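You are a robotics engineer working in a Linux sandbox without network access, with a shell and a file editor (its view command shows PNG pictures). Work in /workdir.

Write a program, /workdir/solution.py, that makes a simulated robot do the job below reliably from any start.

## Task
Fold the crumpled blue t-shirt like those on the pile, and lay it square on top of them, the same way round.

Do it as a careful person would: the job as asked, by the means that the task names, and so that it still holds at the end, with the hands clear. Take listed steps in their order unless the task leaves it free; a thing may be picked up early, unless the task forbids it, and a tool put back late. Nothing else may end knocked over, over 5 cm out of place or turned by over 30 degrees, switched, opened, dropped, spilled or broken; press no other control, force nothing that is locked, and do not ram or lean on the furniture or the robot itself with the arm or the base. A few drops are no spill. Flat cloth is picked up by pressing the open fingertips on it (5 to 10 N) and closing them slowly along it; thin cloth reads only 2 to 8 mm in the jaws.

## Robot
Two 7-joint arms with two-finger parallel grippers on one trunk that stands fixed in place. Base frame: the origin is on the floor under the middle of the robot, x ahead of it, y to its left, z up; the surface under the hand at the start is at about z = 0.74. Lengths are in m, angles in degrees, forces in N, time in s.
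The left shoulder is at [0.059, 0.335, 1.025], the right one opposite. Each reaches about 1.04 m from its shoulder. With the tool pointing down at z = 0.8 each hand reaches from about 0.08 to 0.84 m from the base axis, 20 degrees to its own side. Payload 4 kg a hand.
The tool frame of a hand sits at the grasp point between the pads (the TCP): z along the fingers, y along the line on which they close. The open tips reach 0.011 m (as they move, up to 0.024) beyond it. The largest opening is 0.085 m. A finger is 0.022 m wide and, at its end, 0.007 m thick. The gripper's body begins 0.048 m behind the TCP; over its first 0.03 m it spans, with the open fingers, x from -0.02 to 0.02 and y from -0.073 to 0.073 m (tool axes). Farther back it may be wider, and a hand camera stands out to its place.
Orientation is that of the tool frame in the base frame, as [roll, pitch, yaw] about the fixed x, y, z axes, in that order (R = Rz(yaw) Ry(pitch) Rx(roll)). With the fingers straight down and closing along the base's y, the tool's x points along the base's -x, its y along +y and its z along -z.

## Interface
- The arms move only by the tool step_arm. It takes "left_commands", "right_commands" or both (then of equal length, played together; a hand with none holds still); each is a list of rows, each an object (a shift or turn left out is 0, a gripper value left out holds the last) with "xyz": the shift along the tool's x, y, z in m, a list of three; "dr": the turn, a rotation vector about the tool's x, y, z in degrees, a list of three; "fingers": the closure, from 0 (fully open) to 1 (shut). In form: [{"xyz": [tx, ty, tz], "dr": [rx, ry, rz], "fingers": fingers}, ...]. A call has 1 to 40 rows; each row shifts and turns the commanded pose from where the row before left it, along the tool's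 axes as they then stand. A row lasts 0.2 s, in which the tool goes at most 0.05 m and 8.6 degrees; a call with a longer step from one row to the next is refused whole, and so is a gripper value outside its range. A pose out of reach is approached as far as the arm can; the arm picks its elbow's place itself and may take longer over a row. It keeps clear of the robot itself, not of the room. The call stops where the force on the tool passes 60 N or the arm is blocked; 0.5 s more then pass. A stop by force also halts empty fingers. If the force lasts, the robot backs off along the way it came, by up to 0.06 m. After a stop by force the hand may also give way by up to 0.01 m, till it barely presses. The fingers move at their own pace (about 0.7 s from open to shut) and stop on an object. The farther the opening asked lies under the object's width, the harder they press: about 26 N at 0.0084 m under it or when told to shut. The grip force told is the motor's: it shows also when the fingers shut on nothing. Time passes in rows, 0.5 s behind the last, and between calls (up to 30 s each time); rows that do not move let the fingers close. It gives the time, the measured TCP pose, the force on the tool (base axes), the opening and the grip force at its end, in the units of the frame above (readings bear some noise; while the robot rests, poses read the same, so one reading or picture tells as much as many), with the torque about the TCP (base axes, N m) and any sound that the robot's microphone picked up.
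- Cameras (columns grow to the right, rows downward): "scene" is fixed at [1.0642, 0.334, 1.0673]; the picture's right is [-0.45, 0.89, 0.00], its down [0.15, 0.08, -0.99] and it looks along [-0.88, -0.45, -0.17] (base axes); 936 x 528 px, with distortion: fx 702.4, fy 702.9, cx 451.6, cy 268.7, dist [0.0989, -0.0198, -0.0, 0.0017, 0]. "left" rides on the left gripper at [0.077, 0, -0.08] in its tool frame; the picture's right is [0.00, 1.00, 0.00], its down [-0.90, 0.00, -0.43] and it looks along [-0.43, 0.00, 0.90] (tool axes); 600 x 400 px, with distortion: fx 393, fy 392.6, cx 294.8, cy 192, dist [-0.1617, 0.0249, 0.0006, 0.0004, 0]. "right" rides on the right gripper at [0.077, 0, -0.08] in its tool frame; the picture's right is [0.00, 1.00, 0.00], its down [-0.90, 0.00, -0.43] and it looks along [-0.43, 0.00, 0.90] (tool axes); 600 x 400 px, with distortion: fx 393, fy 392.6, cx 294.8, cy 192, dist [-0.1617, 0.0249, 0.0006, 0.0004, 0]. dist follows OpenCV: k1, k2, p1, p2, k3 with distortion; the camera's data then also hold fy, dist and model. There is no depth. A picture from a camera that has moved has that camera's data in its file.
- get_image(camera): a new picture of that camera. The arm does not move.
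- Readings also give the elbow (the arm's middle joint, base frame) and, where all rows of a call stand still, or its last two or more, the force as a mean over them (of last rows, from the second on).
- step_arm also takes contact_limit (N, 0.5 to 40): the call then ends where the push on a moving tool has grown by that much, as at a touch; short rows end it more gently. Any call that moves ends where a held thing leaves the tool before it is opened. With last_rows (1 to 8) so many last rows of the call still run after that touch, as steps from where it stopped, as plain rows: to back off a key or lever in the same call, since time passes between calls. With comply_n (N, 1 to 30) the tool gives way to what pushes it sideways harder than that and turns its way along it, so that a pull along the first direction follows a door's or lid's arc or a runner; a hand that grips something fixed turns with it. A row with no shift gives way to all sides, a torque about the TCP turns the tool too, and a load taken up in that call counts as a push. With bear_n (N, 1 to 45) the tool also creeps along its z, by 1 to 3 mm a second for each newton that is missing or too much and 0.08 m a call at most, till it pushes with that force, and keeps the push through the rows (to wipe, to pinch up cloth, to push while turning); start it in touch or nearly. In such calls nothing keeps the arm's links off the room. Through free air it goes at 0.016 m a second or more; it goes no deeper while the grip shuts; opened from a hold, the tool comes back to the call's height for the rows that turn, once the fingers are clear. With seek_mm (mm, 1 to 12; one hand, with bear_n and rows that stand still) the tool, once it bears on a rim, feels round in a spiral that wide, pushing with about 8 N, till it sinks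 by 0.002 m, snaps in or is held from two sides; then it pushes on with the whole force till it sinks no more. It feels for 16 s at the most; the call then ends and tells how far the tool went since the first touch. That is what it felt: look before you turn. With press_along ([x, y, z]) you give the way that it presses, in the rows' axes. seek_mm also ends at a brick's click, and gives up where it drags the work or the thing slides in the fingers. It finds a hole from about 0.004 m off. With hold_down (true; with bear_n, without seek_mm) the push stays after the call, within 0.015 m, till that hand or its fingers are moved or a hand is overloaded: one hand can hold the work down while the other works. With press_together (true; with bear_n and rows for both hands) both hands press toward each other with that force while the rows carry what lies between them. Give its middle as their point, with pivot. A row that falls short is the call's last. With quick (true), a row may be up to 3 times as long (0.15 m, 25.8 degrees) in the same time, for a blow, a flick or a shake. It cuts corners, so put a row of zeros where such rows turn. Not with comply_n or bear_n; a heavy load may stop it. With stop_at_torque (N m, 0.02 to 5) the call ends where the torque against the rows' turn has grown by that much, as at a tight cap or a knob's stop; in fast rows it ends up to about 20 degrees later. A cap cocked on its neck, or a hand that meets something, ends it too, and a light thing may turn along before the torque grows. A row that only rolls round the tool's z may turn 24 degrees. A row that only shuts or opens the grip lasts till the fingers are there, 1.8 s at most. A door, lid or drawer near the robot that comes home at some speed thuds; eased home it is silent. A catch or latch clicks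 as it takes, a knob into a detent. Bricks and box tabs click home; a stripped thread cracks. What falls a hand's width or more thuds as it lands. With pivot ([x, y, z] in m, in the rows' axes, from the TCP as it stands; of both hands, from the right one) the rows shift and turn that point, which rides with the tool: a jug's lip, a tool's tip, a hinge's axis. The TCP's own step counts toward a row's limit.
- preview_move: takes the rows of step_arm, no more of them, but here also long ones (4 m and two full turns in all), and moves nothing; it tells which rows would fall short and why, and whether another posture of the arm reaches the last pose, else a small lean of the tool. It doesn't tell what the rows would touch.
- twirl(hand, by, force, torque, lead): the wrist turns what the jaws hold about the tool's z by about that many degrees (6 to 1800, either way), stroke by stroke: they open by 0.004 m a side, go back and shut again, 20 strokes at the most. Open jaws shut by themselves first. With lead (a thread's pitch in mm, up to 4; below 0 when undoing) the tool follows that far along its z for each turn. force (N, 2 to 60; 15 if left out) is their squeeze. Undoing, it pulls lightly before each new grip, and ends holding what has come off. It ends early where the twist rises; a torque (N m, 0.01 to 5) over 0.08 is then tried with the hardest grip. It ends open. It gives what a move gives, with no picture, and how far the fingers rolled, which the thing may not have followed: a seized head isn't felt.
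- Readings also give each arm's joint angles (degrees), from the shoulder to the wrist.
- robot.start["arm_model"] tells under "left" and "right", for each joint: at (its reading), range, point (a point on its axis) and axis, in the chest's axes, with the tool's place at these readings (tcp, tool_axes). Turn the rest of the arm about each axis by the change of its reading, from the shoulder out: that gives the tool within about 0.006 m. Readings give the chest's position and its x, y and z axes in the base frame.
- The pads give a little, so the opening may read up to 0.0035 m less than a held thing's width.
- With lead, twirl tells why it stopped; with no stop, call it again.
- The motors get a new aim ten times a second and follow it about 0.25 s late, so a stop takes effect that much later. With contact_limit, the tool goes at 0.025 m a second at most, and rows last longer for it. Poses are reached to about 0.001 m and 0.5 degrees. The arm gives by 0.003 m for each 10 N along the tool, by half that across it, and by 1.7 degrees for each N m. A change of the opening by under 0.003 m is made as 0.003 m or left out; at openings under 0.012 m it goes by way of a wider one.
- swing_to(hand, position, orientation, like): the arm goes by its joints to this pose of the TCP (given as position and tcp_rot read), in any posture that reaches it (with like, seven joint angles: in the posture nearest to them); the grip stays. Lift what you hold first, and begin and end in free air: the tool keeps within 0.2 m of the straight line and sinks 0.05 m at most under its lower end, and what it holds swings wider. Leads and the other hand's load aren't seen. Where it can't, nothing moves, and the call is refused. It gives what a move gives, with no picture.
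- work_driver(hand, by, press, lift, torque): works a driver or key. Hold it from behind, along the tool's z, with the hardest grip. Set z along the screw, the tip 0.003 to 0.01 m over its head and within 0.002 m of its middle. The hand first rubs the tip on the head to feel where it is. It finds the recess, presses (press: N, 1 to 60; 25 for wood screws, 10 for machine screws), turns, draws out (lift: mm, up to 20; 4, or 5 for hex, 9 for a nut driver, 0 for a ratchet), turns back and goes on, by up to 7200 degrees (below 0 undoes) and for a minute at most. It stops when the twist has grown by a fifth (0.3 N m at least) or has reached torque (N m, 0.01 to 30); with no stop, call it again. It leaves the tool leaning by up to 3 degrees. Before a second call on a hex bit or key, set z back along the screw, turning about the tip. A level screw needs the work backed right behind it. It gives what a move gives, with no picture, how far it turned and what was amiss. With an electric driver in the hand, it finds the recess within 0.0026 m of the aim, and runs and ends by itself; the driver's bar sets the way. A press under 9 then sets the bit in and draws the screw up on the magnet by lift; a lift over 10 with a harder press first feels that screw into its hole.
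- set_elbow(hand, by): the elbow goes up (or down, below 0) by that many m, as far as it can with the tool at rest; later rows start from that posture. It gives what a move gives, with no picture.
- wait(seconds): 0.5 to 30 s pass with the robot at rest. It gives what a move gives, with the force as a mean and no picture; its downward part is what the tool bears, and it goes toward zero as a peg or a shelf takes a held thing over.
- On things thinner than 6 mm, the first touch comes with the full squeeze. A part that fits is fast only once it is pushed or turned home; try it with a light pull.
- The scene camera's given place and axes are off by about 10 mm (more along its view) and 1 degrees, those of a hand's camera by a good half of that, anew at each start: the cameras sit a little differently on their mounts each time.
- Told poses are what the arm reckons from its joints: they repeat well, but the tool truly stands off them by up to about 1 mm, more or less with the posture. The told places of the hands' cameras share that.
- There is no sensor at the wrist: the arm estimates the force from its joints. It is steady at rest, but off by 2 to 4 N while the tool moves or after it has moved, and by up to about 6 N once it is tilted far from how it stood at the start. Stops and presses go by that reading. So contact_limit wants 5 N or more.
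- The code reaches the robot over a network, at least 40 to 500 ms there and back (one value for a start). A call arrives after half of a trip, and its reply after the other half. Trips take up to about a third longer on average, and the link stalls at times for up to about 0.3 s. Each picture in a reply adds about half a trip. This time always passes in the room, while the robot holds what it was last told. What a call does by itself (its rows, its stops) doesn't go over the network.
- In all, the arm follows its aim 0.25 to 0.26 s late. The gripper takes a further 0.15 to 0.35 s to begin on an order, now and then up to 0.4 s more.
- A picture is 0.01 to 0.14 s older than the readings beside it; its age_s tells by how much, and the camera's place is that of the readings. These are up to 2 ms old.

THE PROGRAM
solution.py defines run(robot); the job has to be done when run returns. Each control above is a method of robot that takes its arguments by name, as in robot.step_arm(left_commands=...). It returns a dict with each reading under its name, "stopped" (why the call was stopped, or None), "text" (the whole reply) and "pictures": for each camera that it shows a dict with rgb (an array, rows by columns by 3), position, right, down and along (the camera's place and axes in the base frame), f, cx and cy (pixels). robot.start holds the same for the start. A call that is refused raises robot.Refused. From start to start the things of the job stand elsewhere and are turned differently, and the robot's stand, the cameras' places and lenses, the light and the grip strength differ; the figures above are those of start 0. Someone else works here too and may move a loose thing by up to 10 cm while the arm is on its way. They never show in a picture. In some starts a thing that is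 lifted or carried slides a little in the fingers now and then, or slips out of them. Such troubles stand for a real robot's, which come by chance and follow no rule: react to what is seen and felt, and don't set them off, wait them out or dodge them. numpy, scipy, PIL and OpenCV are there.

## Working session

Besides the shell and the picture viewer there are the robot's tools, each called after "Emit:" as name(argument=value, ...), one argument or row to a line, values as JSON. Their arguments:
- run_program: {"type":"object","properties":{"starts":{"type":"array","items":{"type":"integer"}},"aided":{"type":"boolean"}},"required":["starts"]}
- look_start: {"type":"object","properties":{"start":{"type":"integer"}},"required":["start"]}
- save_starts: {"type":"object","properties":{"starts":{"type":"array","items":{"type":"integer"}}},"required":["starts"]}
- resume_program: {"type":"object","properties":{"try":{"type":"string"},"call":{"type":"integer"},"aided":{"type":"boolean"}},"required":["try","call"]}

Start 0 reads:
t: 0.0
left_position: [0.4861, 0.2431, 1.0486]
left_tcp_rot: [180.0, 0.0, 179.9]
left_force: [0.0, 0.0, 0.0]
left_torque: [0.0, 0.0, 0.0]
left_gripper_width: 0.085
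left_gripper_force: 0.0
left_joint angles: [-5.6, 19.6, -24.2, 84.1, 8.1, 78.0, 161.1]
left_elbow: [0.1969, 0.349, 1.422]
right_position: [0.4921, -0.2305, 1.0477]
right_tcp_rot: [180.0, 0.1, -180.0]
right_force: [0.0, 0.0, 0.0]
right_torque: [0.0, 0.0, 0.0]
right_gripper_width: 0.085
right_gripper_force: 0.0
right_joint angles: [-23.1, 29.2, -58.7, 81.9, 24.8, 82.5, 144.6]
right_elbow: [0.2408, -0.4169, 1.3949]
chest position: [-0.0, -0.0001, 1.0248]
chest axes: [[1.0, -0.0002, 0.0], [0.0002, 1.0, 0.0], [0.0, 0.0, 1.0]]
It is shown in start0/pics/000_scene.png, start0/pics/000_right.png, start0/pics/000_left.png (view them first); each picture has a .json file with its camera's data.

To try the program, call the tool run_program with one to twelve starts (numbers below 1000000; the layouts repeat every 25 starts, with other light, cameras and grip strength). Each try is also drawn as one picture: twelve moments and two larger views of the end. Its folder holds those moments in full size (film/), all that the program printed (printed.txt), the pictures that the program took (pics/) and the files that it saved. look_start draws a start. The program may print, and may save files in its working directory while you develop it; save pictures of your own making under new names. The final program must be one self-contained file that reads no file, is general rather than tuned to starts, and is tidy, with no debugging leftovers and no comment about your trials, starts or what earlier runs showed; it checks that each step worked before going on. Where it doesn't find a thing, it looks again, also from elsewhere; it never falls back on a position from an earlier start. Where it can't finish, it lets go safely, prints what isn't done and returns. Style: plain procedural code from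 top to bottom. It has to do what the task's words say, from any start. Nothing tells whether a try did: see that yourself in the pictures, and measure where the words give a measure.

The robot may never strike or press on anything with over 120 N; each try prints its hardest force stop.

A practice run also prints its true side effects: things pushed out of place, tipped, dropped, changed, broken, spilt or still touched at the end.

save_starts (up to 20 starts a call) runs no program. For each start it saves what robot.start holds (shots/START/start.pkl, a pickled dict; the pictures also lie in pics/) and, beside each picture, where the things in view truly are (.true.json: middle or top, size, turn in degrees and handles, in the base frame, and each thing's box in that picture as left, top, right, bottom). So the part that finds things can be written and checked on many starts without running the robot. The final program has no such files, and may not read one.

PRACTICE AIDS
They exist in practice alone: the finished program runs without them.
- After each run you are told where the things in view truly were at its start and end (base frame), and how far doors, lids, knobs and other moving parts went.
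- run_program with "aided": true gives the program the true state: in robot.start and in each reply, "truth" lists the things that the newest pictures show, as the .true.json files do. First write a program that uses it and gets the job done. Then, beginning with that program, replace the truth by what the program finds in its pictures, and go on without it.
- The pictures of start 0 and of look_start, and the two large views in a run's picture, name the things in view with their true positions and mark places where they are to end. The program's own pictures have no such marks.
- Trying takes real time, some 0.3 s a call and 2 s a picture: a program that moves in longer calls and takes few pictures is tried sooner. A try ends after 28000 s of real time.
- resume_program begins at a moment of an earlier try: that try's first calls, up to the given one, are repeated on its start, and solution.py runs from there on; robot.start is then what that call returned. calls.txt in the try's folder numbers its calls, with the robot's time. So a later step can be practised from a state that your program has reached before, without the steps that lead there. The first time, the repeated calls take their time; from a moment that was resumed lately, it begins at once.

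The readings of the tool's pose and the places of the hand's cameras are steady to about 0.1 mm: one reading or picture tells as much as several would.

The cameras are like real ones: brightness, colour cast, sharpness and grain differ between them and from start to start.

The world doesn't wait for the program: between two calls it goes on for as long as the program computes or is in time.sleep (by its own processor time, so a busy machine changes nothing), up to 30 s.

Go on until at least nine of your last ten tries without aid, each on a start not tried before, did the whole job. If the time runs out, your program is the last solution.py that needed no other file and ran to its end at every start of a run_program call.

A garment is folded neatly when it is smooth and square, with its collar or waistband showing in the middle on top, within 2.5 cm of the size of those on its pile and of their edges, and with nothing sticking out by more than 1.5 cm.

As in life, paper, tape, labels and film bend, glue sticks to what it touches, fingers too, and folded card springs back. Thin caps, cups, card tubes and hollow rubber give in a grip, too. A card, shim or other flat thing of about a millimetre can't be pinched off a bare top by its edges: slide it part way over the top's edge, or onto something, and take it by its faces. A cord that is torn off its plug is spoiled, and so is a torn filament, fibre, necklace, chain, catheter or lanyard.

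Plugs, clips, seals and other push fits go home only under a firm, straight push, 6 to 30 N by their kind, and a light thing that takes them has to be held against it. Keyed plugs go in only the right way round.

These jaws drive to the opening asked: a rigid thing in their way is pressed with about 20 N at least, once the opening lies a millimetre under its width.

```bash
cd /workdir; ls -laR . | head -50; nproc; free -g; python3 -c "import numpy, scipy, cv2, PIL; print(numpy.__version__, scipy.__version__, cv2.__version__, PIL.__version__)"; pip list 2>/dev/null
```

```text
.:
total 16
drwxr-xr-x  4 agent agent 4096 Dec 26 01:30 .
drwxr-xr-x 22 root  root  4096 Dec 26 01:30 ..
drwxr-xr-x  2 agent agent 4096 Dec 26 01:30 pics
drwxr-xr-x  3 agent agent 4096 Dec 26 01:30 start0

./pics:
total 8
drwxr-xr-x 2 agent agent 4096 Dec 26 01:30 .
drwxr-xr-x 4 agent agent 4096 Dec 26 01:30 ..

./start0:
total 12
drwxr-xr-x 3 agent agent 4096 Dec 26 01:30 .
drwxr-xr-x 4 agent agent 4096 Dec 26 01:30 ..
drwxr-xr-x 2 agent agent 4096 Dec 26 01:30 pics

./start0/pics:
total 1192
drwxr-xr-x 2 agent agent   4096 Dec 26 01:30 .
drwxr-xr-x 3 agent agent   4096 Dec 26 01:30 ..
-rw-r--r-- 1 agent agent    272 Jan  1  1970 000_left.json
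-rw-r--r-- 1 agent agent 320357 Jan  1  1970 000_left.png
-rw-r--r-- 1 agent agent    274 Jan  1  1970 000_right.json
-rw-r--r-- 1 agent agent 290068 Jan  1  1970 000_right.png
-rw-r--r-- 1 agent agent    272 Jan  1  1970 000_scene.json
-rw-r--r-- 1 agent agent 585077 Jan  1  1970 000_scene.png
2
               total        used        free      shared  buff/cache   available
Mem:               3           0           3           0           0           3
Swap:              0           0           0
2.3.5 1.16.1 4.12.0 12.3.0
```

View /workdir/start0/pics/000_scene.png

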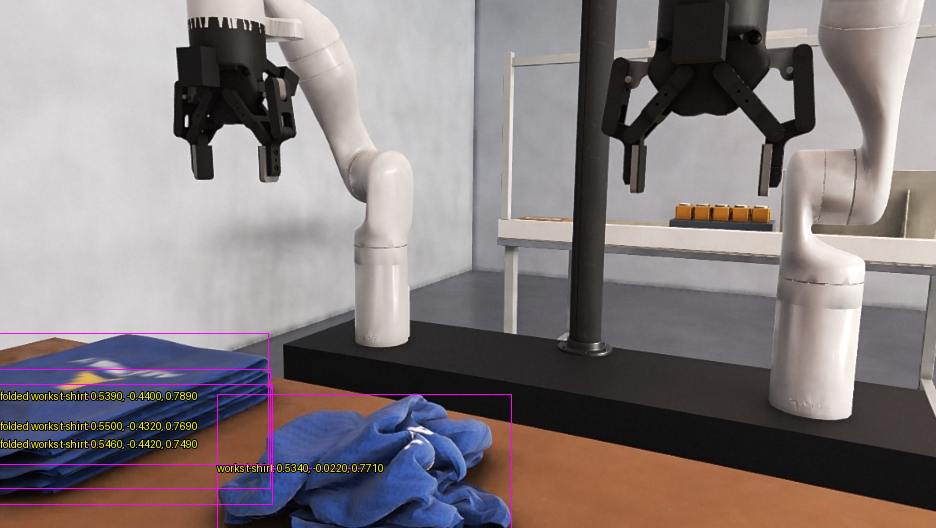

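View /workdir/start0/pics/000_left.png

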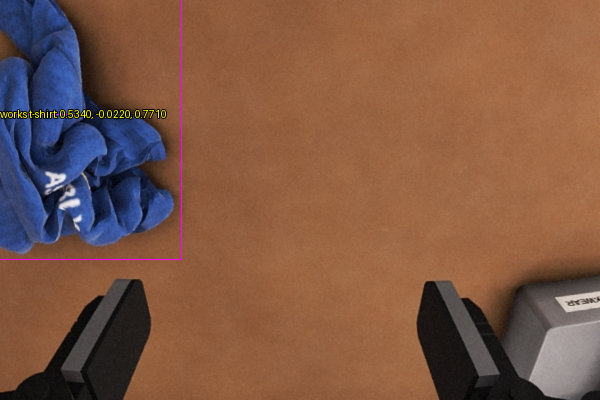

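View /workdir/start0/pics/000_right.png

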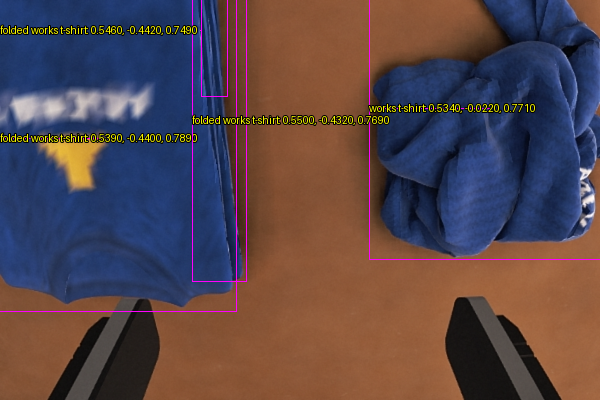

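Emit:
save_starts(
  starts=[0,1,2,3,4,5,6,7,8,9,10,11,12,13,14,15,16,17,18,19],
)

```text
shots/0: start.pkl, pics/000_scene.true.json, pics/000_right.true.json, pics/000_left.true.json
shots/1: start.pkl, pics/000_scene.true.json, pics/000_right.true.json, pics/000_left.true.json
shots/2: start.pkl, pics/000_scene.true.json, pics/000_right.true.json, pics/000_left.true.json
shots/3: start.pkl, pics/000_scene.true.json, pics/000_right.true.json, pics/000_left.true.json
shots/4: start.pkl, pics/000_scene.true.json, pics/000_right.true.json, pics/000_left.true.json
shots/5: start.pkl, pics/000_scene.true.json, pics/000_right.true.json, pics/000_left.true.json
shots/6: start.pkl, pics/000_scene.true.json, pics/000_right.true.json, pics/000_left.true.json
shots/7: start.pkl, pics/000_scene.true.json, pics/000_right.true.json, pics/000_left.true.json
shots/8: start.pkl, pics/000_scene.true.json, pics/000_right.true.json, pics/000_left.true.json
shots/9: start.pkl, pics/000_scene.true.json, pics/000_right.true.json, pics/000_left.true.json
shots/10: start.pkl, pics/000_scene.true.json, pics/000_right.true.json, pics/000_left.true.json
shots/11: start.pkl, pics/000_scene.true.json, pics/000_right.true.json, pics/000_left.true.json
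shots/12: start.pkl, pics/000_scene.true.json, pics/000_right.true.json, pics/000_left.true.json
shots/13: start.pkl, pics/000_scene.true.json, pics/000_right.true.json, pics/000_left.true.json
shots/14: start.pkl, pics/000_scene.true.json, pics/000_right.true.json, pics/000_left.true.json
shots/15: start.pkl, pics/000_scene.true.json, pics/000_right.true.json, pics/000_left.true.json
shots/16: start.pkl, pics/000_scene.true.json, pics/000_right.true.json, pics/000_left.true.json
shots/17: start.pkl, pics/000_scene.true.json, pics/000_right.true.json, pics/000_left.true.json
shots/18: start.pkl, pics/000_scene.true.json, pics/000_right.true.json, pics/000_left.true.json
shots/19: start.pkl, pics/000_scene.true.json, pics/000_right.true.json, pics/000_left.true.json
```

Emit:
look_start(
  start=1,
)

```text
t: 0.0
left_position: [0.479, 0.5804, 1.0419]
left_tcp_rot: [180.0, 0.0, 180.0]
left_force: [0.0, 0.0, 0.0]
left_torque: [0.0, 0.0, 0.0]
left_gripper_width: 0.0851
left_gripper_force: 0.0
left_joint angles: [-9.9, 27.0, 34.7, 75.8, -15.1, 81.7, -136.2]
left_elbow: [0.2499, 0.3698, 1.3981]
right_position: [0.3739, 0.032, 1.1039]
right_tcp_rot: [-179.9, -0.1, -180.0]
right_force: [0.0, 0.0, 0.0]
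right_torque: [0.0, 0.0, 0.0]
right_gripper_width: 0.0851
right_gripper_force: 0.0
right_joint angles: [51.5, 23.1, 4.2, 66.6, -1.6, 90.5, 132.4]
right_elbow: [0.1671, -0.204, 1.4121]
chest position: [-0.0001, -0.0001, 1.0248]
chest axes: [[1.0, 0.0, 0.0], [0.0, 1.0, 0.0], [0.0, 0.0, 1.0]]
pictures: runs/002_start1/pics/000_scene.png, runs/002_start1/pics/000_right.png, runs/002_start1/pics/000_left.png
```

```bash
cd /workdir; cat start0/pics/*.json; ls -R | head -60
```

```text
{"position": [0.4091, 0.2429, 1.1292], "right": [0.0013, 1.0, 0.0005], "down": [0.903, -0.0013, 0.4297], "along": [0.4297, -0.0001, -0.903], "f": 393.0, "cx": 294.8, "cy": 192.0, "fy": 392.6, "dist": [-0.1617, 0.0249, 0.0006, 0.0004, 0], "model": "radial", "age_s": 0.044}{"position": [0.4149, -0.2312, 1.1275], "right": [0.0003, 1.0, 0.0003], "down": [0.9027, -0.0004, 0.4303], "along": [0.4303, 0.0002, -0.9027], "f": 393.0, "cx": 294.8, "cy": 192.0, "fy": 392.6, "dist": [-0.1617, 0.0249, 0.0006, 0.0004, 0], "model": "radial", "age_s": 0.021}{"position": [1.0642, 0.334, 1.0673], "right": [-0.4517, 0.8922, 0.0], "down": [0.1526, 0.0773, -0.9853], "along": [-0.879, -0.4451, -0.1711], "f": 702.4, "cx": 451.6, "cy": 268.7, "fy": 702.9, "dist": [0.0989, -0.0198, -0.0, 0.0017, 0], "model": "radial", "age_s": 0.116}.:
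pics
runs
shots
start0

./pics:

./runs:
002_start1

./runs/002_start1:
pics

./runs/002_start1/pics:
000_left.json
000_left.png
000_right.json
000_right.png
000_scene.json
000_scene.png

./shots:
0
1
10
11
12
13
14
15
16
17
18
19
2
3
4
5
6
7
8
9

./shots/0:
pics
start.pkl

./shots/0/pics:
000_left.json
000_left.png
000_left.true.json
000_right.json
000_right.png
000_right.true.json
000_scene.json
000_scene.png
000_scene.true.json

./shots/1:
```

Emit:
save_starts(
  starts=[20,21,22,23,24,25,26,27],
)

```text
shots/20: start.pkl, pics/000_scene.true.json, pics/000_right.true.json, pics/000_left.true.json
shots/21: start.pkl, pics/000_scene.true.json, pics/000_right.true.json, pics/000_left.true.json
shots/22: start.pkl, pics/000_scene.true.json, pics/000_right.true.json, pics/000_left.true.json
shots/23: start.pkl, pics/000_scene.true.json, pics/000_right.true.json, pics/000_left.true.json
shots/24: start.pkl, pics/000_scene.true.json, pics/000_right.true.json, pics/000_left.true.json
shots/25: start.pkl, pics/000_scene.true.json, pics/000_right.true.json, pics/000_left.true.json
shots/26: start.pkl, pics/000_scene.true.json, pics/000_right.true.json, pics/000_left.true.json
shots/27: start.pkl, pics/000_scene.true.json, pics/000_right.true.json, pics/000_left.true.json
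```

```bash
cd /workdir; cat shots/0/pics/000_scene.true.json; echo; python3 -c "
import pickle
s=pickle.load(open('shots/0/start.pkl','rb'))
for k,v in s.items():
    if k=='pictures':
        for c,p in v.items(): print(c,{a:(b if a!='rgb' else b.shape) for a,b in p.items()})
    else: print(k,':',v)
"
```

```text
{"time_s": 0.0, "things": [{"name": "works t-shirt", "centre": [0.534, -0.022, 0.771], "corners": [[0.629, -0.133, 0.766], [0.608, 0.108, 0.742], [0.377, 0.01, 0.745], [0.368, -0.079, 0.745]], "top_z": 0.843, "own_corners": [[0.459, -0.029, 0.742], [0.496, -0.126, 0.741], [0.623, -0.007, 0.741], [0.364, -0.054, 0.741]], "lies_open": 0.16, "neck": [0.544, 0.011, 0.742], "box": [217, 394, 511, 541]}, {"name": "folded works t-shirt", "centre": [0.539, -0.44, 0.789], "size": [0.286, 0.372, 0.02], "yaw": -90.0, "tilt": 0, "foot_top_z": [0.779, 0.799], "box": [-42, 333, 268, 464]}, {"name": "folded works t-shirt", "centre": [0.55, -0.432, 0.769], "size": [0.286, 0.372, 0.02], "yaw": -89.0, "tilt": 0, "foot_top_z": [0.756, 0.781], "box": [-43, 369, 270, 488]}, {"name": "folded works t-shirt", "centre": [0.546, -0.442, 0.749], "size": [0.286, 0.372, 0.02], "yaw": -91.0, "tilt": 0, "foot_top_z": [0.736, 0.762], "box": [-43, 384, 272, 504]}]}
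stopped : None
text : t: 0.0
left_position: [0.4861, 0.2431, 1.0486]
left_tcp_rot: [180.0, 0.0, 179.9]
left_force: [0.0, 0.0, 0.0]
left_torque: [0.0, 0.0, 0.0]
left_gripper_width: 0.085
left_gripper_force: 0.0
left_joint angles: [-5.6, 19.6, -24.2, 84.1, 8.1, 78.0, 161.1]
left_elbow: [0.1969, 0.349, 1.422]
right_position: [0.4921, -0.2305, 1.0477]
right_tcp_rot: [180.0, 0.1, -180.0]
right_force: [0.0, 0.0, 0.0]
right_torque: [0.0, 0.0, 0.0]
right_gripper_width: 0.085
right_gripper_force: 0.0
right_joint angles: [-23.1, 29.2, -58.7, 81.9, 24.8, 82.5, 144.6]
right_elbow: [0.2408, -0.4169, 1.3949]
chest position: [-0.0, -0.0001, 1.0248]
chest axes: [[1.0, -0.0002, 0.0], [0.0002, 1.0, 0.0], [0.0, 0.0, 1.0]]
t : 0.0
left_position : [0.4861, 0.2431, 1.0486]
left_tcp_rot : [180.0, 0.0, 179.9]
left_force : [0.0, 0.0, 0.0]
left_torque : [0.0, 0.0, 0.0]
left_gripper_width : 0.085
left_gripper_force : 0.0
left_joint angles : [-5.6, 19.6, -24.2, 84.1, 8.1, 78.0, 161.1]
left_elbow : [0.1969, 0.349, 1.422]
right_position : [0.4921, -0.2305, 1.0477]
right_tcp_rot : [180.0, 0.1, -180.0]
right_force : [0.0, 0.0, 0.0]
right_torque : [0.0, 0.0, 0.0]
right_gripper_width : 0.085
right_gripper_force : 0.0
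right_joint angles : [-23.1, 29.2, -58.7, 81.9, 24.8, 82.5, 144.6]
right_elbow : [0.2408, -0.4169, 1.3949]
chest position : [-0.0, -0.0001, 1.0248]
chest axes : [[1.0, -0.0002, 0.0], [0.0002, 1.0, 0.0], [0.0, 0.0, 1.0]]
scene {'position': array([1.0642, 0.334 , 1.0673]), 'right': array([-0.4517,  0.8922,  0.    ]), 'down': array([ 0.1526,  0.0773, -0.9853]), 'along': array([-0.879 , -0.4451, -0.1711]), 'f': 702.4, 'cx': 451.6, 'cy': 268.7, 'fy': 702.9, 'dist': array([ 0.0989, -0.0198, -0.    ,  0.0017,  0.    ]), 'model': 'radial', 'age_s': 0.116, 'rgb': (528, 936, 3)}
right {'position': array([ 0.4149, -0.2312,  1.1275]), 'right': array([3.e-04, 1.e+00, 3.e-04]), 'down': array([ 9.027e-01, -4.000e-04,  4.303e-01]), 'along': array([ 4.303e-01,  2.000e-04, -9.027e-01]), 'f': 393.0, 'cx': 294.8, 'cy': 192.0, 'fy': 392.6, 'dist': array([-0.1617,  0.0249,  0.0006,  0.0004,  0.    ]), 'model': 'radial', 'age_s': 0.021, 'rgb': (400, 600, 3)}
left {'position': array([0.4091, 0.2429, 1.1292]), 'right': array([1.3e-03, 1.0e+00, 5.0e-04]), 'down': array([ 0.903 , -0.0013,  0.4297]), 'along': array([ 4.297e-01, -1.000e-04, -9.030e-01]), 'f': 393.0, 'cx': 294.8, 'cy': 192.0, 'fy': 392.6, 'dist': array([-0.1617,  0.0249,  0.0006,  0.0004,  0.    ]), 'model': 'radial', 'age_s': 0.044, 'rgb': (400, 600, 3)}
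arm_model : {'left': {'at': [-5.65, 19.56, -24.21, 84.12, 8.11, 78.03, 161.07], 'range': [[-175.0, 175.0], [-126.0, 126.0], [-175.0, 175.0], [2.0, 145.0], [-175.0, 175.0], [-117.0, 117.0], [-175.0, 175.0]], 'point': [[0.06, 0.33, -0.1284], [0.0595, 0.3353, 0.0], [0.1289, 0.3486, 0.1982], [0.1972, 0.3495, 0.3973], [0.3881, 0.2771, 0.355], [0.486, 0.2433, 0.3331], [0.486, 0.2432, 0.1656]], 'axis': [[0.0, 0.0, -1.0], [-0.0984, 0.9951, 0.0], [0.3332, 0.033, 0.9423], [0.2947, 0.9457, -0.1373], [0.9251, -0.3184, -0.2072], [0.3256, 0.9455, 0.0007], [0.0004, 0.0006, -1.0]], 'slides': [False, False, False, False, False, False, False], 'tcp': [0.4861, 0.2433, 0.0236], 'tool_axes': [[-1.0, 0.0012, -0.0004], [0.0012, 1.0, 0.0006], [0.0004, 0.0006, -1.0]]}, 'right': {'at': [-23.13, 29.18, -58.66, 81.95, 24.83, 82.54, 144.6], 'range': [[-175.0, 175.0], [-126.0, 126.0], [-175.0, 175.0], [2.0, 145.0], [-175.0, 175.0], [-117.0, 117.0], [-175.0, 175.0]], 'point': [[0.06, -0.33, -0.1284], [0.0579, -0.3349, 0.0], [0.1497, -0.3811, 0.1837], [0.2409, -0.4165, 0.37], [0.4064, -0.2919, 0.3459], [0.4919, -0.2309, 0.3322], [0.492, -0.2306, 0.1648]], 'axis': [[0.0, 0.0, 1.0], [0.3929, 0.9196, 0.0], [-0.4483, 0.1915, -0.8731], [-0.4815, 0.7712, 0.4164], [-0.8085, -0.5742, 0.1287], [-0.5791, 0.8153, -0.0001], [-0.001, -0.0006, 1.0]], 'slides': [False, False, False, False, False, False, False], 'tcp': [0.4921, -0.2306, 0.0227], 'tool_axes': [[-1.0, 0.0003, -0.001], [0.0003, 1.0, 0.0006], [0.001, 0.0006, -1.0]]}}
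```

```bash
cd /workdir; mkdir -p dev; cat > dev/ov.py <<'E'
import pickle, json, numpy as np, cv2
rows=[]
for i in range(28):
    s=pickle.load(open(f'shots/{i}/start.pkl','rb'))
    th={}
    for c in ['scene','left','right']:
        for t in json.load(open(f'shots/{i}/pics/000_{c}.true.json'))['things']:
            th[(t['name'],tuple(t['centre']))]=t
    print(i,'L',s['left_position'],'R',s['right_position'], 'scene',s['pictures']['scene']['position'], 'base',s['arm_model']['left']['point'][0], s['chest position'])
    for k,t in th.items():
        print('    ',t['name'],t['centre'],t.get('size'),t.get('yaw'),t.get('top_z'),t.get('foot_top_z'),t.get('lies_open'))
    ims=[cv2.resize(s['pictures'][c]['rgb'],(int(s['pictures'][c]['rgb'].shape[1]*220/s['pictures'][c]['rgb'].shape[0]),220)) for c in ['scene','right','left']]
    im=np.hstack(ims); im=cv2.resize(im,(1000,210)); cv2.putText(im,str(i),(5,25),0,1,(255,0,0),2)
    rows.append(im)
for k in range(2):
    r=rows[k*14:(k+1)*14]
    im=np.vstack([np.hstack(r[j:j+2]) for j in range(0,14,2)])
    cv2.imwrite(f'dev/ov{k}.png',im[:,:,::-1])
E
python3 dev/ov.py
```

```text
0 L [0.4861, 0.2431, 1.0486] R [0.4921, -0.2305, 1.0477] scene [1.0642 0.334  1.0673] base [0.06, 0.33, -0.1284] [-0.0, -0.0001, 1.0248]
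     works t-shirt [0.534, -0.022, 0.771] None None 0.843 None 0.16
     folded works t-shirt [0.539, -0.44, 0.789] [0.286, 0.372, 0.02] -90.0 None [0.779, 0.799] None
     folded works t-shirt [0.55, -0.432, 0.769] [0.286, 0.372, 0.02] -89.0 None [0.756, 0.781] None
     folded works t-shirt [0.546, -0.442, 0.749] [0.286, 0.372, 0.02] -91.0 None [0.736, 0.762] None
1 L [0.479, 0.5804, 1.0419] R [0.3739, 0.032, 1.1039] scene [1.1828 0.3544 1.0729] base [0.06, 0.33, -0.1284] [-0.0001, -0.0001, 1.0248]
     works t-shirt [0.559, 0.282, 0.77] None None 0.843 None 0.16
     folded works t-shirt [0.489, -0.19, 0.789] [0.286, 0.372, 0.02] -90.0 None [0.779, 0.799] None
     folded works t-shirt [0.5, -0.182, 0.769] [0.286, 0.372, 0.02] -89.0 None [0.756, 0.781] None
     folded works t-shirt [0.496, -0.192, 0.749] [0.286, 0.372, 0.02] -91.0 None [0.736, 0.762] None
2 L [0.4267, 0.1737, 1.0693] R [0.5011, -0.2077, 1.0083] scene [1.0318e+00 3.0000e-04 1.1857e+00] base [0.06, 0.33, -0.1284] [-0.0001, 0.0001, 1.0248]
     works t-shirt [0.521, -0.016, 0.77] None None 0.843 None 0.16
     folded works t-shirt [0.489, -0.39, 0.789] [0.286, 0.372, 0.02] -90.0 None [0.779, 0.799] None
     folded works t-shirt [0.5, -0.382, 0.769] [0.286, 0.372, 0.02] -89.0 None [0.756, 0.781] None
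     folded works t-shirt [0.496, -0.392, 0.749] [0.286, 0.372, 0.02] -91.0 None [0.736, 0.762] None
3 L [0.462, 0.2861, 1.0937] R [0.4439, -0.12, 1.0631] scene [1.0857 0.0336 1.1024] base [0.06, 0.33, -0.1284] [0.0003, 0.0001, 1.0249]
     works t-shirt [0.512, 0.097, 0.77] None None 0.843 None 0.16
     folded works t-shirt [0.489, -0.39, 0.789] [0.286, 0.372, 0.02] -90.0 None [0.779, 0.799] None
     folded works t-shirt [0.5, -0.382, 0.769] [0.286, 0.372, 0.02] -89.0 None [0.756, 0.781] None
     folded works t-shirt [0.496, -0.392, 0.749] [0.286, 0.372, 0.02] -91.0 None [0.736, 0.762] None
4 L [0.4207, 0.1858, 1.0933] R [0.4239, -0.1782, 1.1071] scene [1.029  0.3308 1.143 ] base [0.06, 0.33, -0.1284] [-0.0001, 0.0, 1.0248]
     works t-shirt [0.523, 0.043, 0.77] None None 0.843 None 0.16
     folded works t-shirt [0.539, -0.44, 0.789] [0.286, 0.372, 0.02] -90.0 None [0.779, 0.799] None
     folded works t-shirt [0.55, -0.432, 0.769] [0.286, 0.372, 0.02] -89.0 None [0.756, 0.781] None
5 L [0.4527, 0.0811, 1.0579] R [0.4551, -0.2973, 1.0773] scene [ 1.0357 -0.4961  1.1282] base [0.06, 0.33, -0.1284] [0.0001, -0.0001, 1.0249]
     works t-shirt [0.607, -0.129, 0.77] None None 0.843 None 0.16
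     folded works t-shirt [0.589, -0.54, 0.789] [0.286, 0.372, 0.02] -90.0 None [0.779, 0.799] None
     folded works t-shirt [0.6, -0.532, 0.769] [0.286, 0.372, 0.02] -89.0 None [0.756, 0.781] None
     folded works t-shirt [0.596, -0.542, 0.749] [0.286, 0.372, 0.02] -91.0 None [0.736, 0.762] None
6 L [0.4828, 0.3994, 1.0696] R [0.4409, -0.1297, 1.1029] scene [1.0507 0.2522 1.2407] base [0.06, 0.33, -0.1284] [-0.0, 0.0001, 1.025]
     works t-shirt [0.494, 0.071, 0.77] None None 0.843 None 0.16
     folded works t-shirt [0.439, -0.34, 0.789] [0.286, 0.372, 0.02] -90.0 None [0.779, 0.799] None
     folded works t-shirt [0.45, -0.332, 0.769] [0.286, 0.372, 0.02] -89.0 None [0.756, 0.781] None
     folded works t-shirt [0.446, -0.342, 0.749] [0.286, 0.372, 0.02] -91.0 None [0.736, 0.762] None
7 L [0.539, 0.0712, 1.0662] R [0.4924, -0.3881, 1.0228] scene [1.1177 0.0111 1.2079] base [0.06, 0.33, -0.1284] [0.0, -0.0, 1.0247]
     works t-shirt [0.629, -0.24, 0.77] None None 0.843 None 0.16
     folded works t-shirt [0.539, -0.64, 0.789] [0.286, 0.372, 0.02] -90.0 None [0.779, 0.799] None
     folded works t-shirt [0.55, -0.632, 0.769] [0.286, 0.372, 0.02] -89.0 None [0.756, 0.781] None
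     folded works t-shirt [0.546, -0.642, 0.749] [0.286, 0.372, 0.02] -91.0 None [0.736, 0.762] None
8 L [0.4902, 0.3178, 1.0729] R [0.4398, -0.1339, 1.0942] scene [1.2898 0.4819 1.329 ] base [0.06, 0.33, -0.1284] [-0.0001, -0.0001, 1.0249]
     works t-shirt [0.494, 0.07, 0.77] None None 0.843 None 0.16
     folded works t-shirt [0.439, -0.34, 0.789] [0.286, 0.372, 0.02] -90.0 None [0.779, 0.799] None
     folded works t-shirt [0.45, -0.332, 0.769] [0.286, 0.372, 0.02] -89.0 None [0.756, 0.781] None
     folded works t-shirt [0.446, -0.342, 0.749] [0.286, 0.372, 0.02] -91.0 None [0.736, 0.762] None
9 L [0.4808, 0.2532, 1.0696] R [0.5037, -0.2039, 1.056] scene [0.0731 0.6693 1.0685] base [0.06, 0.33, -0.1284] [-0.0001, -0.0, 1.0247]
     works t-shirt [0.477, 0.037, 0.77] None None 0.843 None 0.16
     folded works t-shirt [0.439, -0.44, 0.789] [0.286, 0.372, 0.02] -90.0 None [0.779, 0.799] None
     folded works t-shirt [0.45, -0.432, 0.769] [0.286, 0.372, 0.02] -89.0 None [0.756, 0.781] None
     folded works t-shirt [0.446, -0.442, 0.749] [0.286, 0.372, 0.02] -91.0 None [0.736, 0.762] None
10 L [0.3188, 0.4806, 1.055] R [0.3701, 0.069, 1.0123] scene [-0.1238  0.7187  1.0772] base [0.06, 0.33, -0.1284] [0.0, -0.0001, 1.0247]
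     works t-shirt [0.55, 0.468, 0.771] None None 0.843 None 0.16
     folded works t-shirt [0.439, 0.06, 0.789] [0.286, 0.372, 0.02] -90.0 None [0.779, 0.799] None
     folded works t-shirt [0.45, 0.068, 0.769] [0.286, 0.372, 0.02] -89.0 None [0.756, 0.781] None
     folded works t-shirt [0.446, 0.058, 0.749] [0.286, 0.372, 0.02] -91.0 None [0.736, 0.762] None
11 L [0.4902, 0.2338, 1.02] R [0.4322, -0.1576, 1.0984] scene [ 1.0009 -0.3479  1.1259] base [0.06, 0.33, -0.1284] [0.0001, 0.0001, 1.0247]
     works t-shirt [0.586, 0.024, 0.77] None None 0.843 None 0.16
     folded works t-shirt [0.539, -0.44, 0.789] [0.286, 0.372, 0.02] -90.0 None [0.779, 0.799] None
     folded works t-shirt [0.55, -0.432, 0.769] [0.286, 0.372, 0.02] -89.0 None [0.756, 0.781] None
12 L [0.4535, 0.0778, 1.0856] R [0.461, -0.2882, 1.047] scene [0.845  0.3305 1.159 ] base [0.06, 0.33, -0.1284] [0.0002, 0.0001, 1.0247]
     works t-shirt [0.466, -0.155, 0.77] None None 0.843 None 0.16
     folded works t-shirt [0.439, -0.54, 0.789] [0.286, 0.372, 0.02] -90.0 None [0.779, 0.799] None
     folded works t-shirt [0.45, -0.532, 0.769] [0.286, 0.372, 0.02] -89.0 None [0.756, 0.781] None
     folded works t-shirt [0.446, -0.542, 0.749] [0.286, 0.372, 0.02] -91.0 None [0.736, 0.762] None
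13 L [0.4534, 0.0752, 1.0803] R [0.483, -0.3524, 1.0108] scene [ 1.0583 -0.4062  1.1709] base [0.06, 0.33, -0.1284] [0.0001, 0.0001, 1.0246]
     works t-shirt [0.538, -0.056, 0.77] None None 0.843 None 0.16
     folded works t-shirt [0.539, -0.54, 0.789] [0.286, 0.372, 0.02] -90.0 None [0.779, 0.799] None
     folded works t-shirt [0.55, -0.532, 0.769] [0.286, 0.372, 0.02] -89.0 None [0.756, 0.781] None
     folded works t-shirt [0.546, -0.542, 0.749] [0.286, 0.372, 0.02] -91.0 None [0.736, 0.762] None
14 L [0.3937, 0.5766, 1.0918] R [0.4532, 0.0759, 1.0231] scene [0.8166 0.9115 1.1587] base [0.06, 0.33, -0.1284] [0.0001, -0.0001, 1.0248]
     works t-shirt [0.554, 0.339, 0.77] None None 0.843 None 0.16
     folded works t-shirt [0.489, -0.09, 0.789] [0.286, 0.372, 0.02] -90.0 None [0.779, 0.799] None
     folded works t-shirt [0.5, -0.082, 0.769] [0.286, 0.372, 0.02] -89.0 None [0.756, 0.781] None
     folded works t-shirt [0.496, -0.092, 0.749] [0.286, 0.372, 0.02] -91.0 None [0.736, 0.762] None
15 L [0.3762, -0.0026, 1.0564] R [0.4685, -0.5248, 1.0355] scene [ 1.2094 -0.4145  1.1557] base [0.06, 0.33, -0.1284] [0.0001, -0.0002, 1.0248]
     works t-shirt [0.572, -0.294, 0.77] None None 0.843 None 0.16
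     folded works t-shirt [0.589, -0.69, 0.789] [0.286, 0.372, 0.02] -90.0 None [0.779, 0.799] None
     folded works t-shirt [0.6, -0.682, 0.769] [0.286, 0.372, 0.02] -89.0 None [0.756, 0.781] None
     folded works t-shirt [0.596, -0.692, 0.749] [0.286, 0.372, 0.02] -91.0 None [0.736, 0.762] None
16 L [0.4581, 0.2926, 1.0354] R [0.3742, -0.0362, 1.018] scene [0.8262 0.6859 1.0886] base [0.06, 0.33, -0.1284] [-0.0, 0.0001, 1.025]
     works t-shirt [0.59, 0.13, 0.77] None None 0.843 None 0.16
     folded works t-shirt [0.589, -0.29, 0.789] [0.286, 0.372, 0.02] -90.0 None [0.779, 0.799] None
     folded works t-shirt [0.6, -0.282, 0.769] [0.286, 0.372, 0.02] -89.0 None [0.756, 0.781] None
     folded works t-shirt [0.596, -0.292, 0.749] [0.286, 0.372, 0.02] -91.0 None [0.736, 0.762] None
17 L [0.5461, 0.4209, 1.0106] R [0.4582, -0.039, 1.0016] scene [1.0725 0.0089 1.144 ] base [0.06, 0.33, -0.1284] [-0.0, 0.0, 1.0249]
     works t-shirt [0.52, 0.131, 0.77] None None 0.843 None 0.16
     folded works t-shirt [0.489, -0.29, 0.789] [0.286, 0.372, 0.02] -90.0 None [0.779, 0.799] None
     folded works t-shirt [0.5, -0.282, 0.769] [0.286, 0.372, 0.02] -89.0 None [0.756, 0.781] None
     folded works t-shirt [0.496, -0.292, 0.749] [0.286, 0.372, 0.02] -91.0 None [0.736, 0.762] None
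18 L [0.5395, 0.0667, 1.0761] R [0.4917, -0.3881, 1.0488] scene [ 0.236  -0.8387  1.1178] base [0.06, 0.33, -0.1284] [-0.0, 0.0, 1.0246]
     works t-shirt [0.502, -0.105, 0.77] None None 0.843 None 0.16
     folded works t-shirt [0.489, -0.59, 0.789] [0.286, 0.372, 0.02] -90.0 None [0.779, 0.799] None
     folded works t-shirt [0.5, -0.582, 0.769] [0.286, 0.372, 0.02] -89.0 None [0.756, 0.781] None
     folded works t-shirt [0.496, -0.592, 0.749] [0.286, 0.372, 0.02] -91.0 None [0.736, 0.762] None
19 L [0.4526, 0.0821, 1.0354] R [0.5257, -0.3962, 1.0182] scene [0.764  0.444  1.2053] base [0.06, 0.33, -0.1284] [-0.0001, -0.0, 1.0249]
     works t-shirt [0.612, -0.14, 0.77] None None 0.843 None 0.16
     folded works t-shirt [0.589, -0.64, 0.789] [0.286, 0.372, 0.02] -90.0 None [0.779, 0.799] None
     folded works t-shirt [0.6, -0.632, 0.769] [0.286, 0.372, 0.02] -89.0 None [0.756, 0.781] None
     folded works t-shirt [0.596, -0.642, 0.749] [0.286, 0.372, 0.02] -91.0 None [0.736, 0.762] None
20 L [0.454, -0.0683, 1.0505] R [0.47, -0.5881, 1.018] scene [ 1.0297 -0.0702  1.1477] base [0.06, 0.33, -0.1284] [0.0, 0.0, 1.0248]
     works t-shirt [0.477, -0.332, 0.77] None None 0.843 None 0.16
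     folded works t-shirt [0.439, -0.74, 0.789] [0.286, 0.372, 0.02] -90.0 None [0.779, 0.799] None
     folded works t-shirt [0.45, -0.732, 0.769] [0.286, 0.372, 0.02] -89.0 None [0.756, 0.781] None
     folded works t-shirt [0.446, -0.742, 0.749] [0.286, 0.372, 0.02] -91.0 None [0.736, 0.762] None
21 L [0.4818, 0.2516, 1.0323] R [0.4161, -0.1958, 1.0795] scene [1.1115 0.0515 1.2056] base [0.06, 0.33, -0.1284] [-0.0002, 0.0, 1.0249]
     works t-shirt [0.554, 0.023, 0.77] None None 0.843 None 0.16
     folded works t-shirt [0.539, -0.44, 0.789] [0.286, 0.372, 0.02] -90.0 None [0.779, 0.799] None
     folded works t-shirt [0.55, -0.432, 0.769] [0.286, 0.372, 0.02] -89.0 None [0.756, 0.781] None
     folded works t-shirt [0.546, -0.442, 0.749] [0.286, 0.372, 0.02] -91.0 None [0.736, 0.762] None
22 L [0.4076, 0.2127, 1.1066] R [0.4835, -0.2476, 1.0339] scene [ 0.9129 -0.399   1.2126] base [0.06, 0.33, -0.1284] [0.0002, 0.0001, 1.0249]
     works t-shirt [0.449, 0.053, 0.77] None None 0.843 None 0.16
     folded works t-shirt [0.439, -0.44, 0.789] [0.286, 0.372, 0.02] -90.0 None [0.779, 0.799] None
     folded works t-shirt [0.45, -0.432, 0.769] [0.286, 0.372, 0.02] -89.0 None [0.756, 0.781] None
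23 L [0.4717, 0.2681, 1.0443] R [0.5356, -0.0929, 1.0169] scene [1.0332 0.1027 1.1584] base [0.06, 0.33, -0.1284] [0.0002, 0.0002, 1.0249]
     works t-shirt [0.481, 0.138, 0.77] None None 0.843 None 0.16
     folded works t-shirt [0.439, -0.34, 0.789] [0.286, 0.372, 0.02] -90.0 None [0.779, 0.799] None
     folded works t-shirt [0.45, -0.332, 0.769] [0.286, 0.372, 0.02] -89.0 None [0.756, 0.781] None
     folded works t-shirt [0.446, -0.342, 0.749] [0.286, 0.372, 0.02] -91.0 None [0.736, 0.762] None
24 L [0.4407, 0.3185, 1.0719] R [0.4447, -0.1168, 1.0708] scene [1.0117 0.0594 1.2086] base [0.06, 0.33, -0.1284] [-0.0001, -0.0002, 1.0248]
     works t-shirt [0.476, 0.047, 0.77] None None 0.843 None 0.16
     folded works t-shirt [0.439, -0.34, 0.789] [0.286, 0.372, 0.02] -90.0 None [0.779, 0.799] None
     folded works t-shirt [0.45, -0.332, 0.769] [0.286, 0.372, 0.02] -89.0 None [0.756, 0.781] None
     folded works t-shirt [0.446, -0.342, 0.749] [0.286, 0.372, 0.02] -91.0 None [0.736, 0.762] None
25 L [0.4274, 0.1695, 1.0767] R [0.5129, -0.1804, 1.0174] scene [0.9044 0.4412 1.1411] base [0.06, 0.33, -0.1284] [-0.0, 0.0001, 1.0248]
     works t-shirt [0.534, -0.022, 0.771] None None 0.843 None 0.16
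     folded works t-shirt [0.539, -0.44, 0.789] [0.286, 0.372, 0.02] -90.0 None [0.779, 0.799] None
     folded works t-shirt [0.55, -0.432, 0.769] [0.286, 0.372, 0.02] -89.0 None [0.756, 0.781] None
     folded works t-shirt [0.546, -0.442, 0.749] [0.286, 0.372, 0.02] -91.0 None [0.736, 0.762] None
26 L [0.4534, 0.4329, 1.086] R [0.3758, 0.02, 1.0191] scene [1.0641 0.0803 1.1534] base [0.06, 0.33, -0.1284] [-0.0, -0.0, 1.0247]
     works t-shirt [0.559, 0.282, 0.77] None None 0.843 None 0.16
     folded works t-shirt [0.489, -0.19, 0.789] [0.286, 0.372, 0.02] -90.0 None [0.779, 0.799] None
     folded works t-shirt [0.5, -0.182, 0.769] [0.286, 0.372, 0.02] -89.0 None [0.756, 0.781] None
     folded works t-shirt [0.496, -0.192, 0.749] [0.286, 0.372, 0.02] -91.0 None [0.736, 0.762] None
27 L [0.525, 0.2879, 1.0412] R [0.4976, -0.2187, 1.0334] scene [ 1.0438 -0.3067  1.0747] base [0.06, 0.33, -0.1284] [-0.0001, -0.0001, 1.0248]
     works t-shirt [0.521, -0.016, 0.77] None None 0.843 None 0.16
     folded works t-shirt [0.489, -0.39, 0.789] [0.286, 0.372, 0.02] -90.0 None [0.779, 0.799] None
     folded works t-shirt [0.5, -0.382, 0.769] [0.286, 0.372, 0.02] -89.0 None [0.756, 0.781] None
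```

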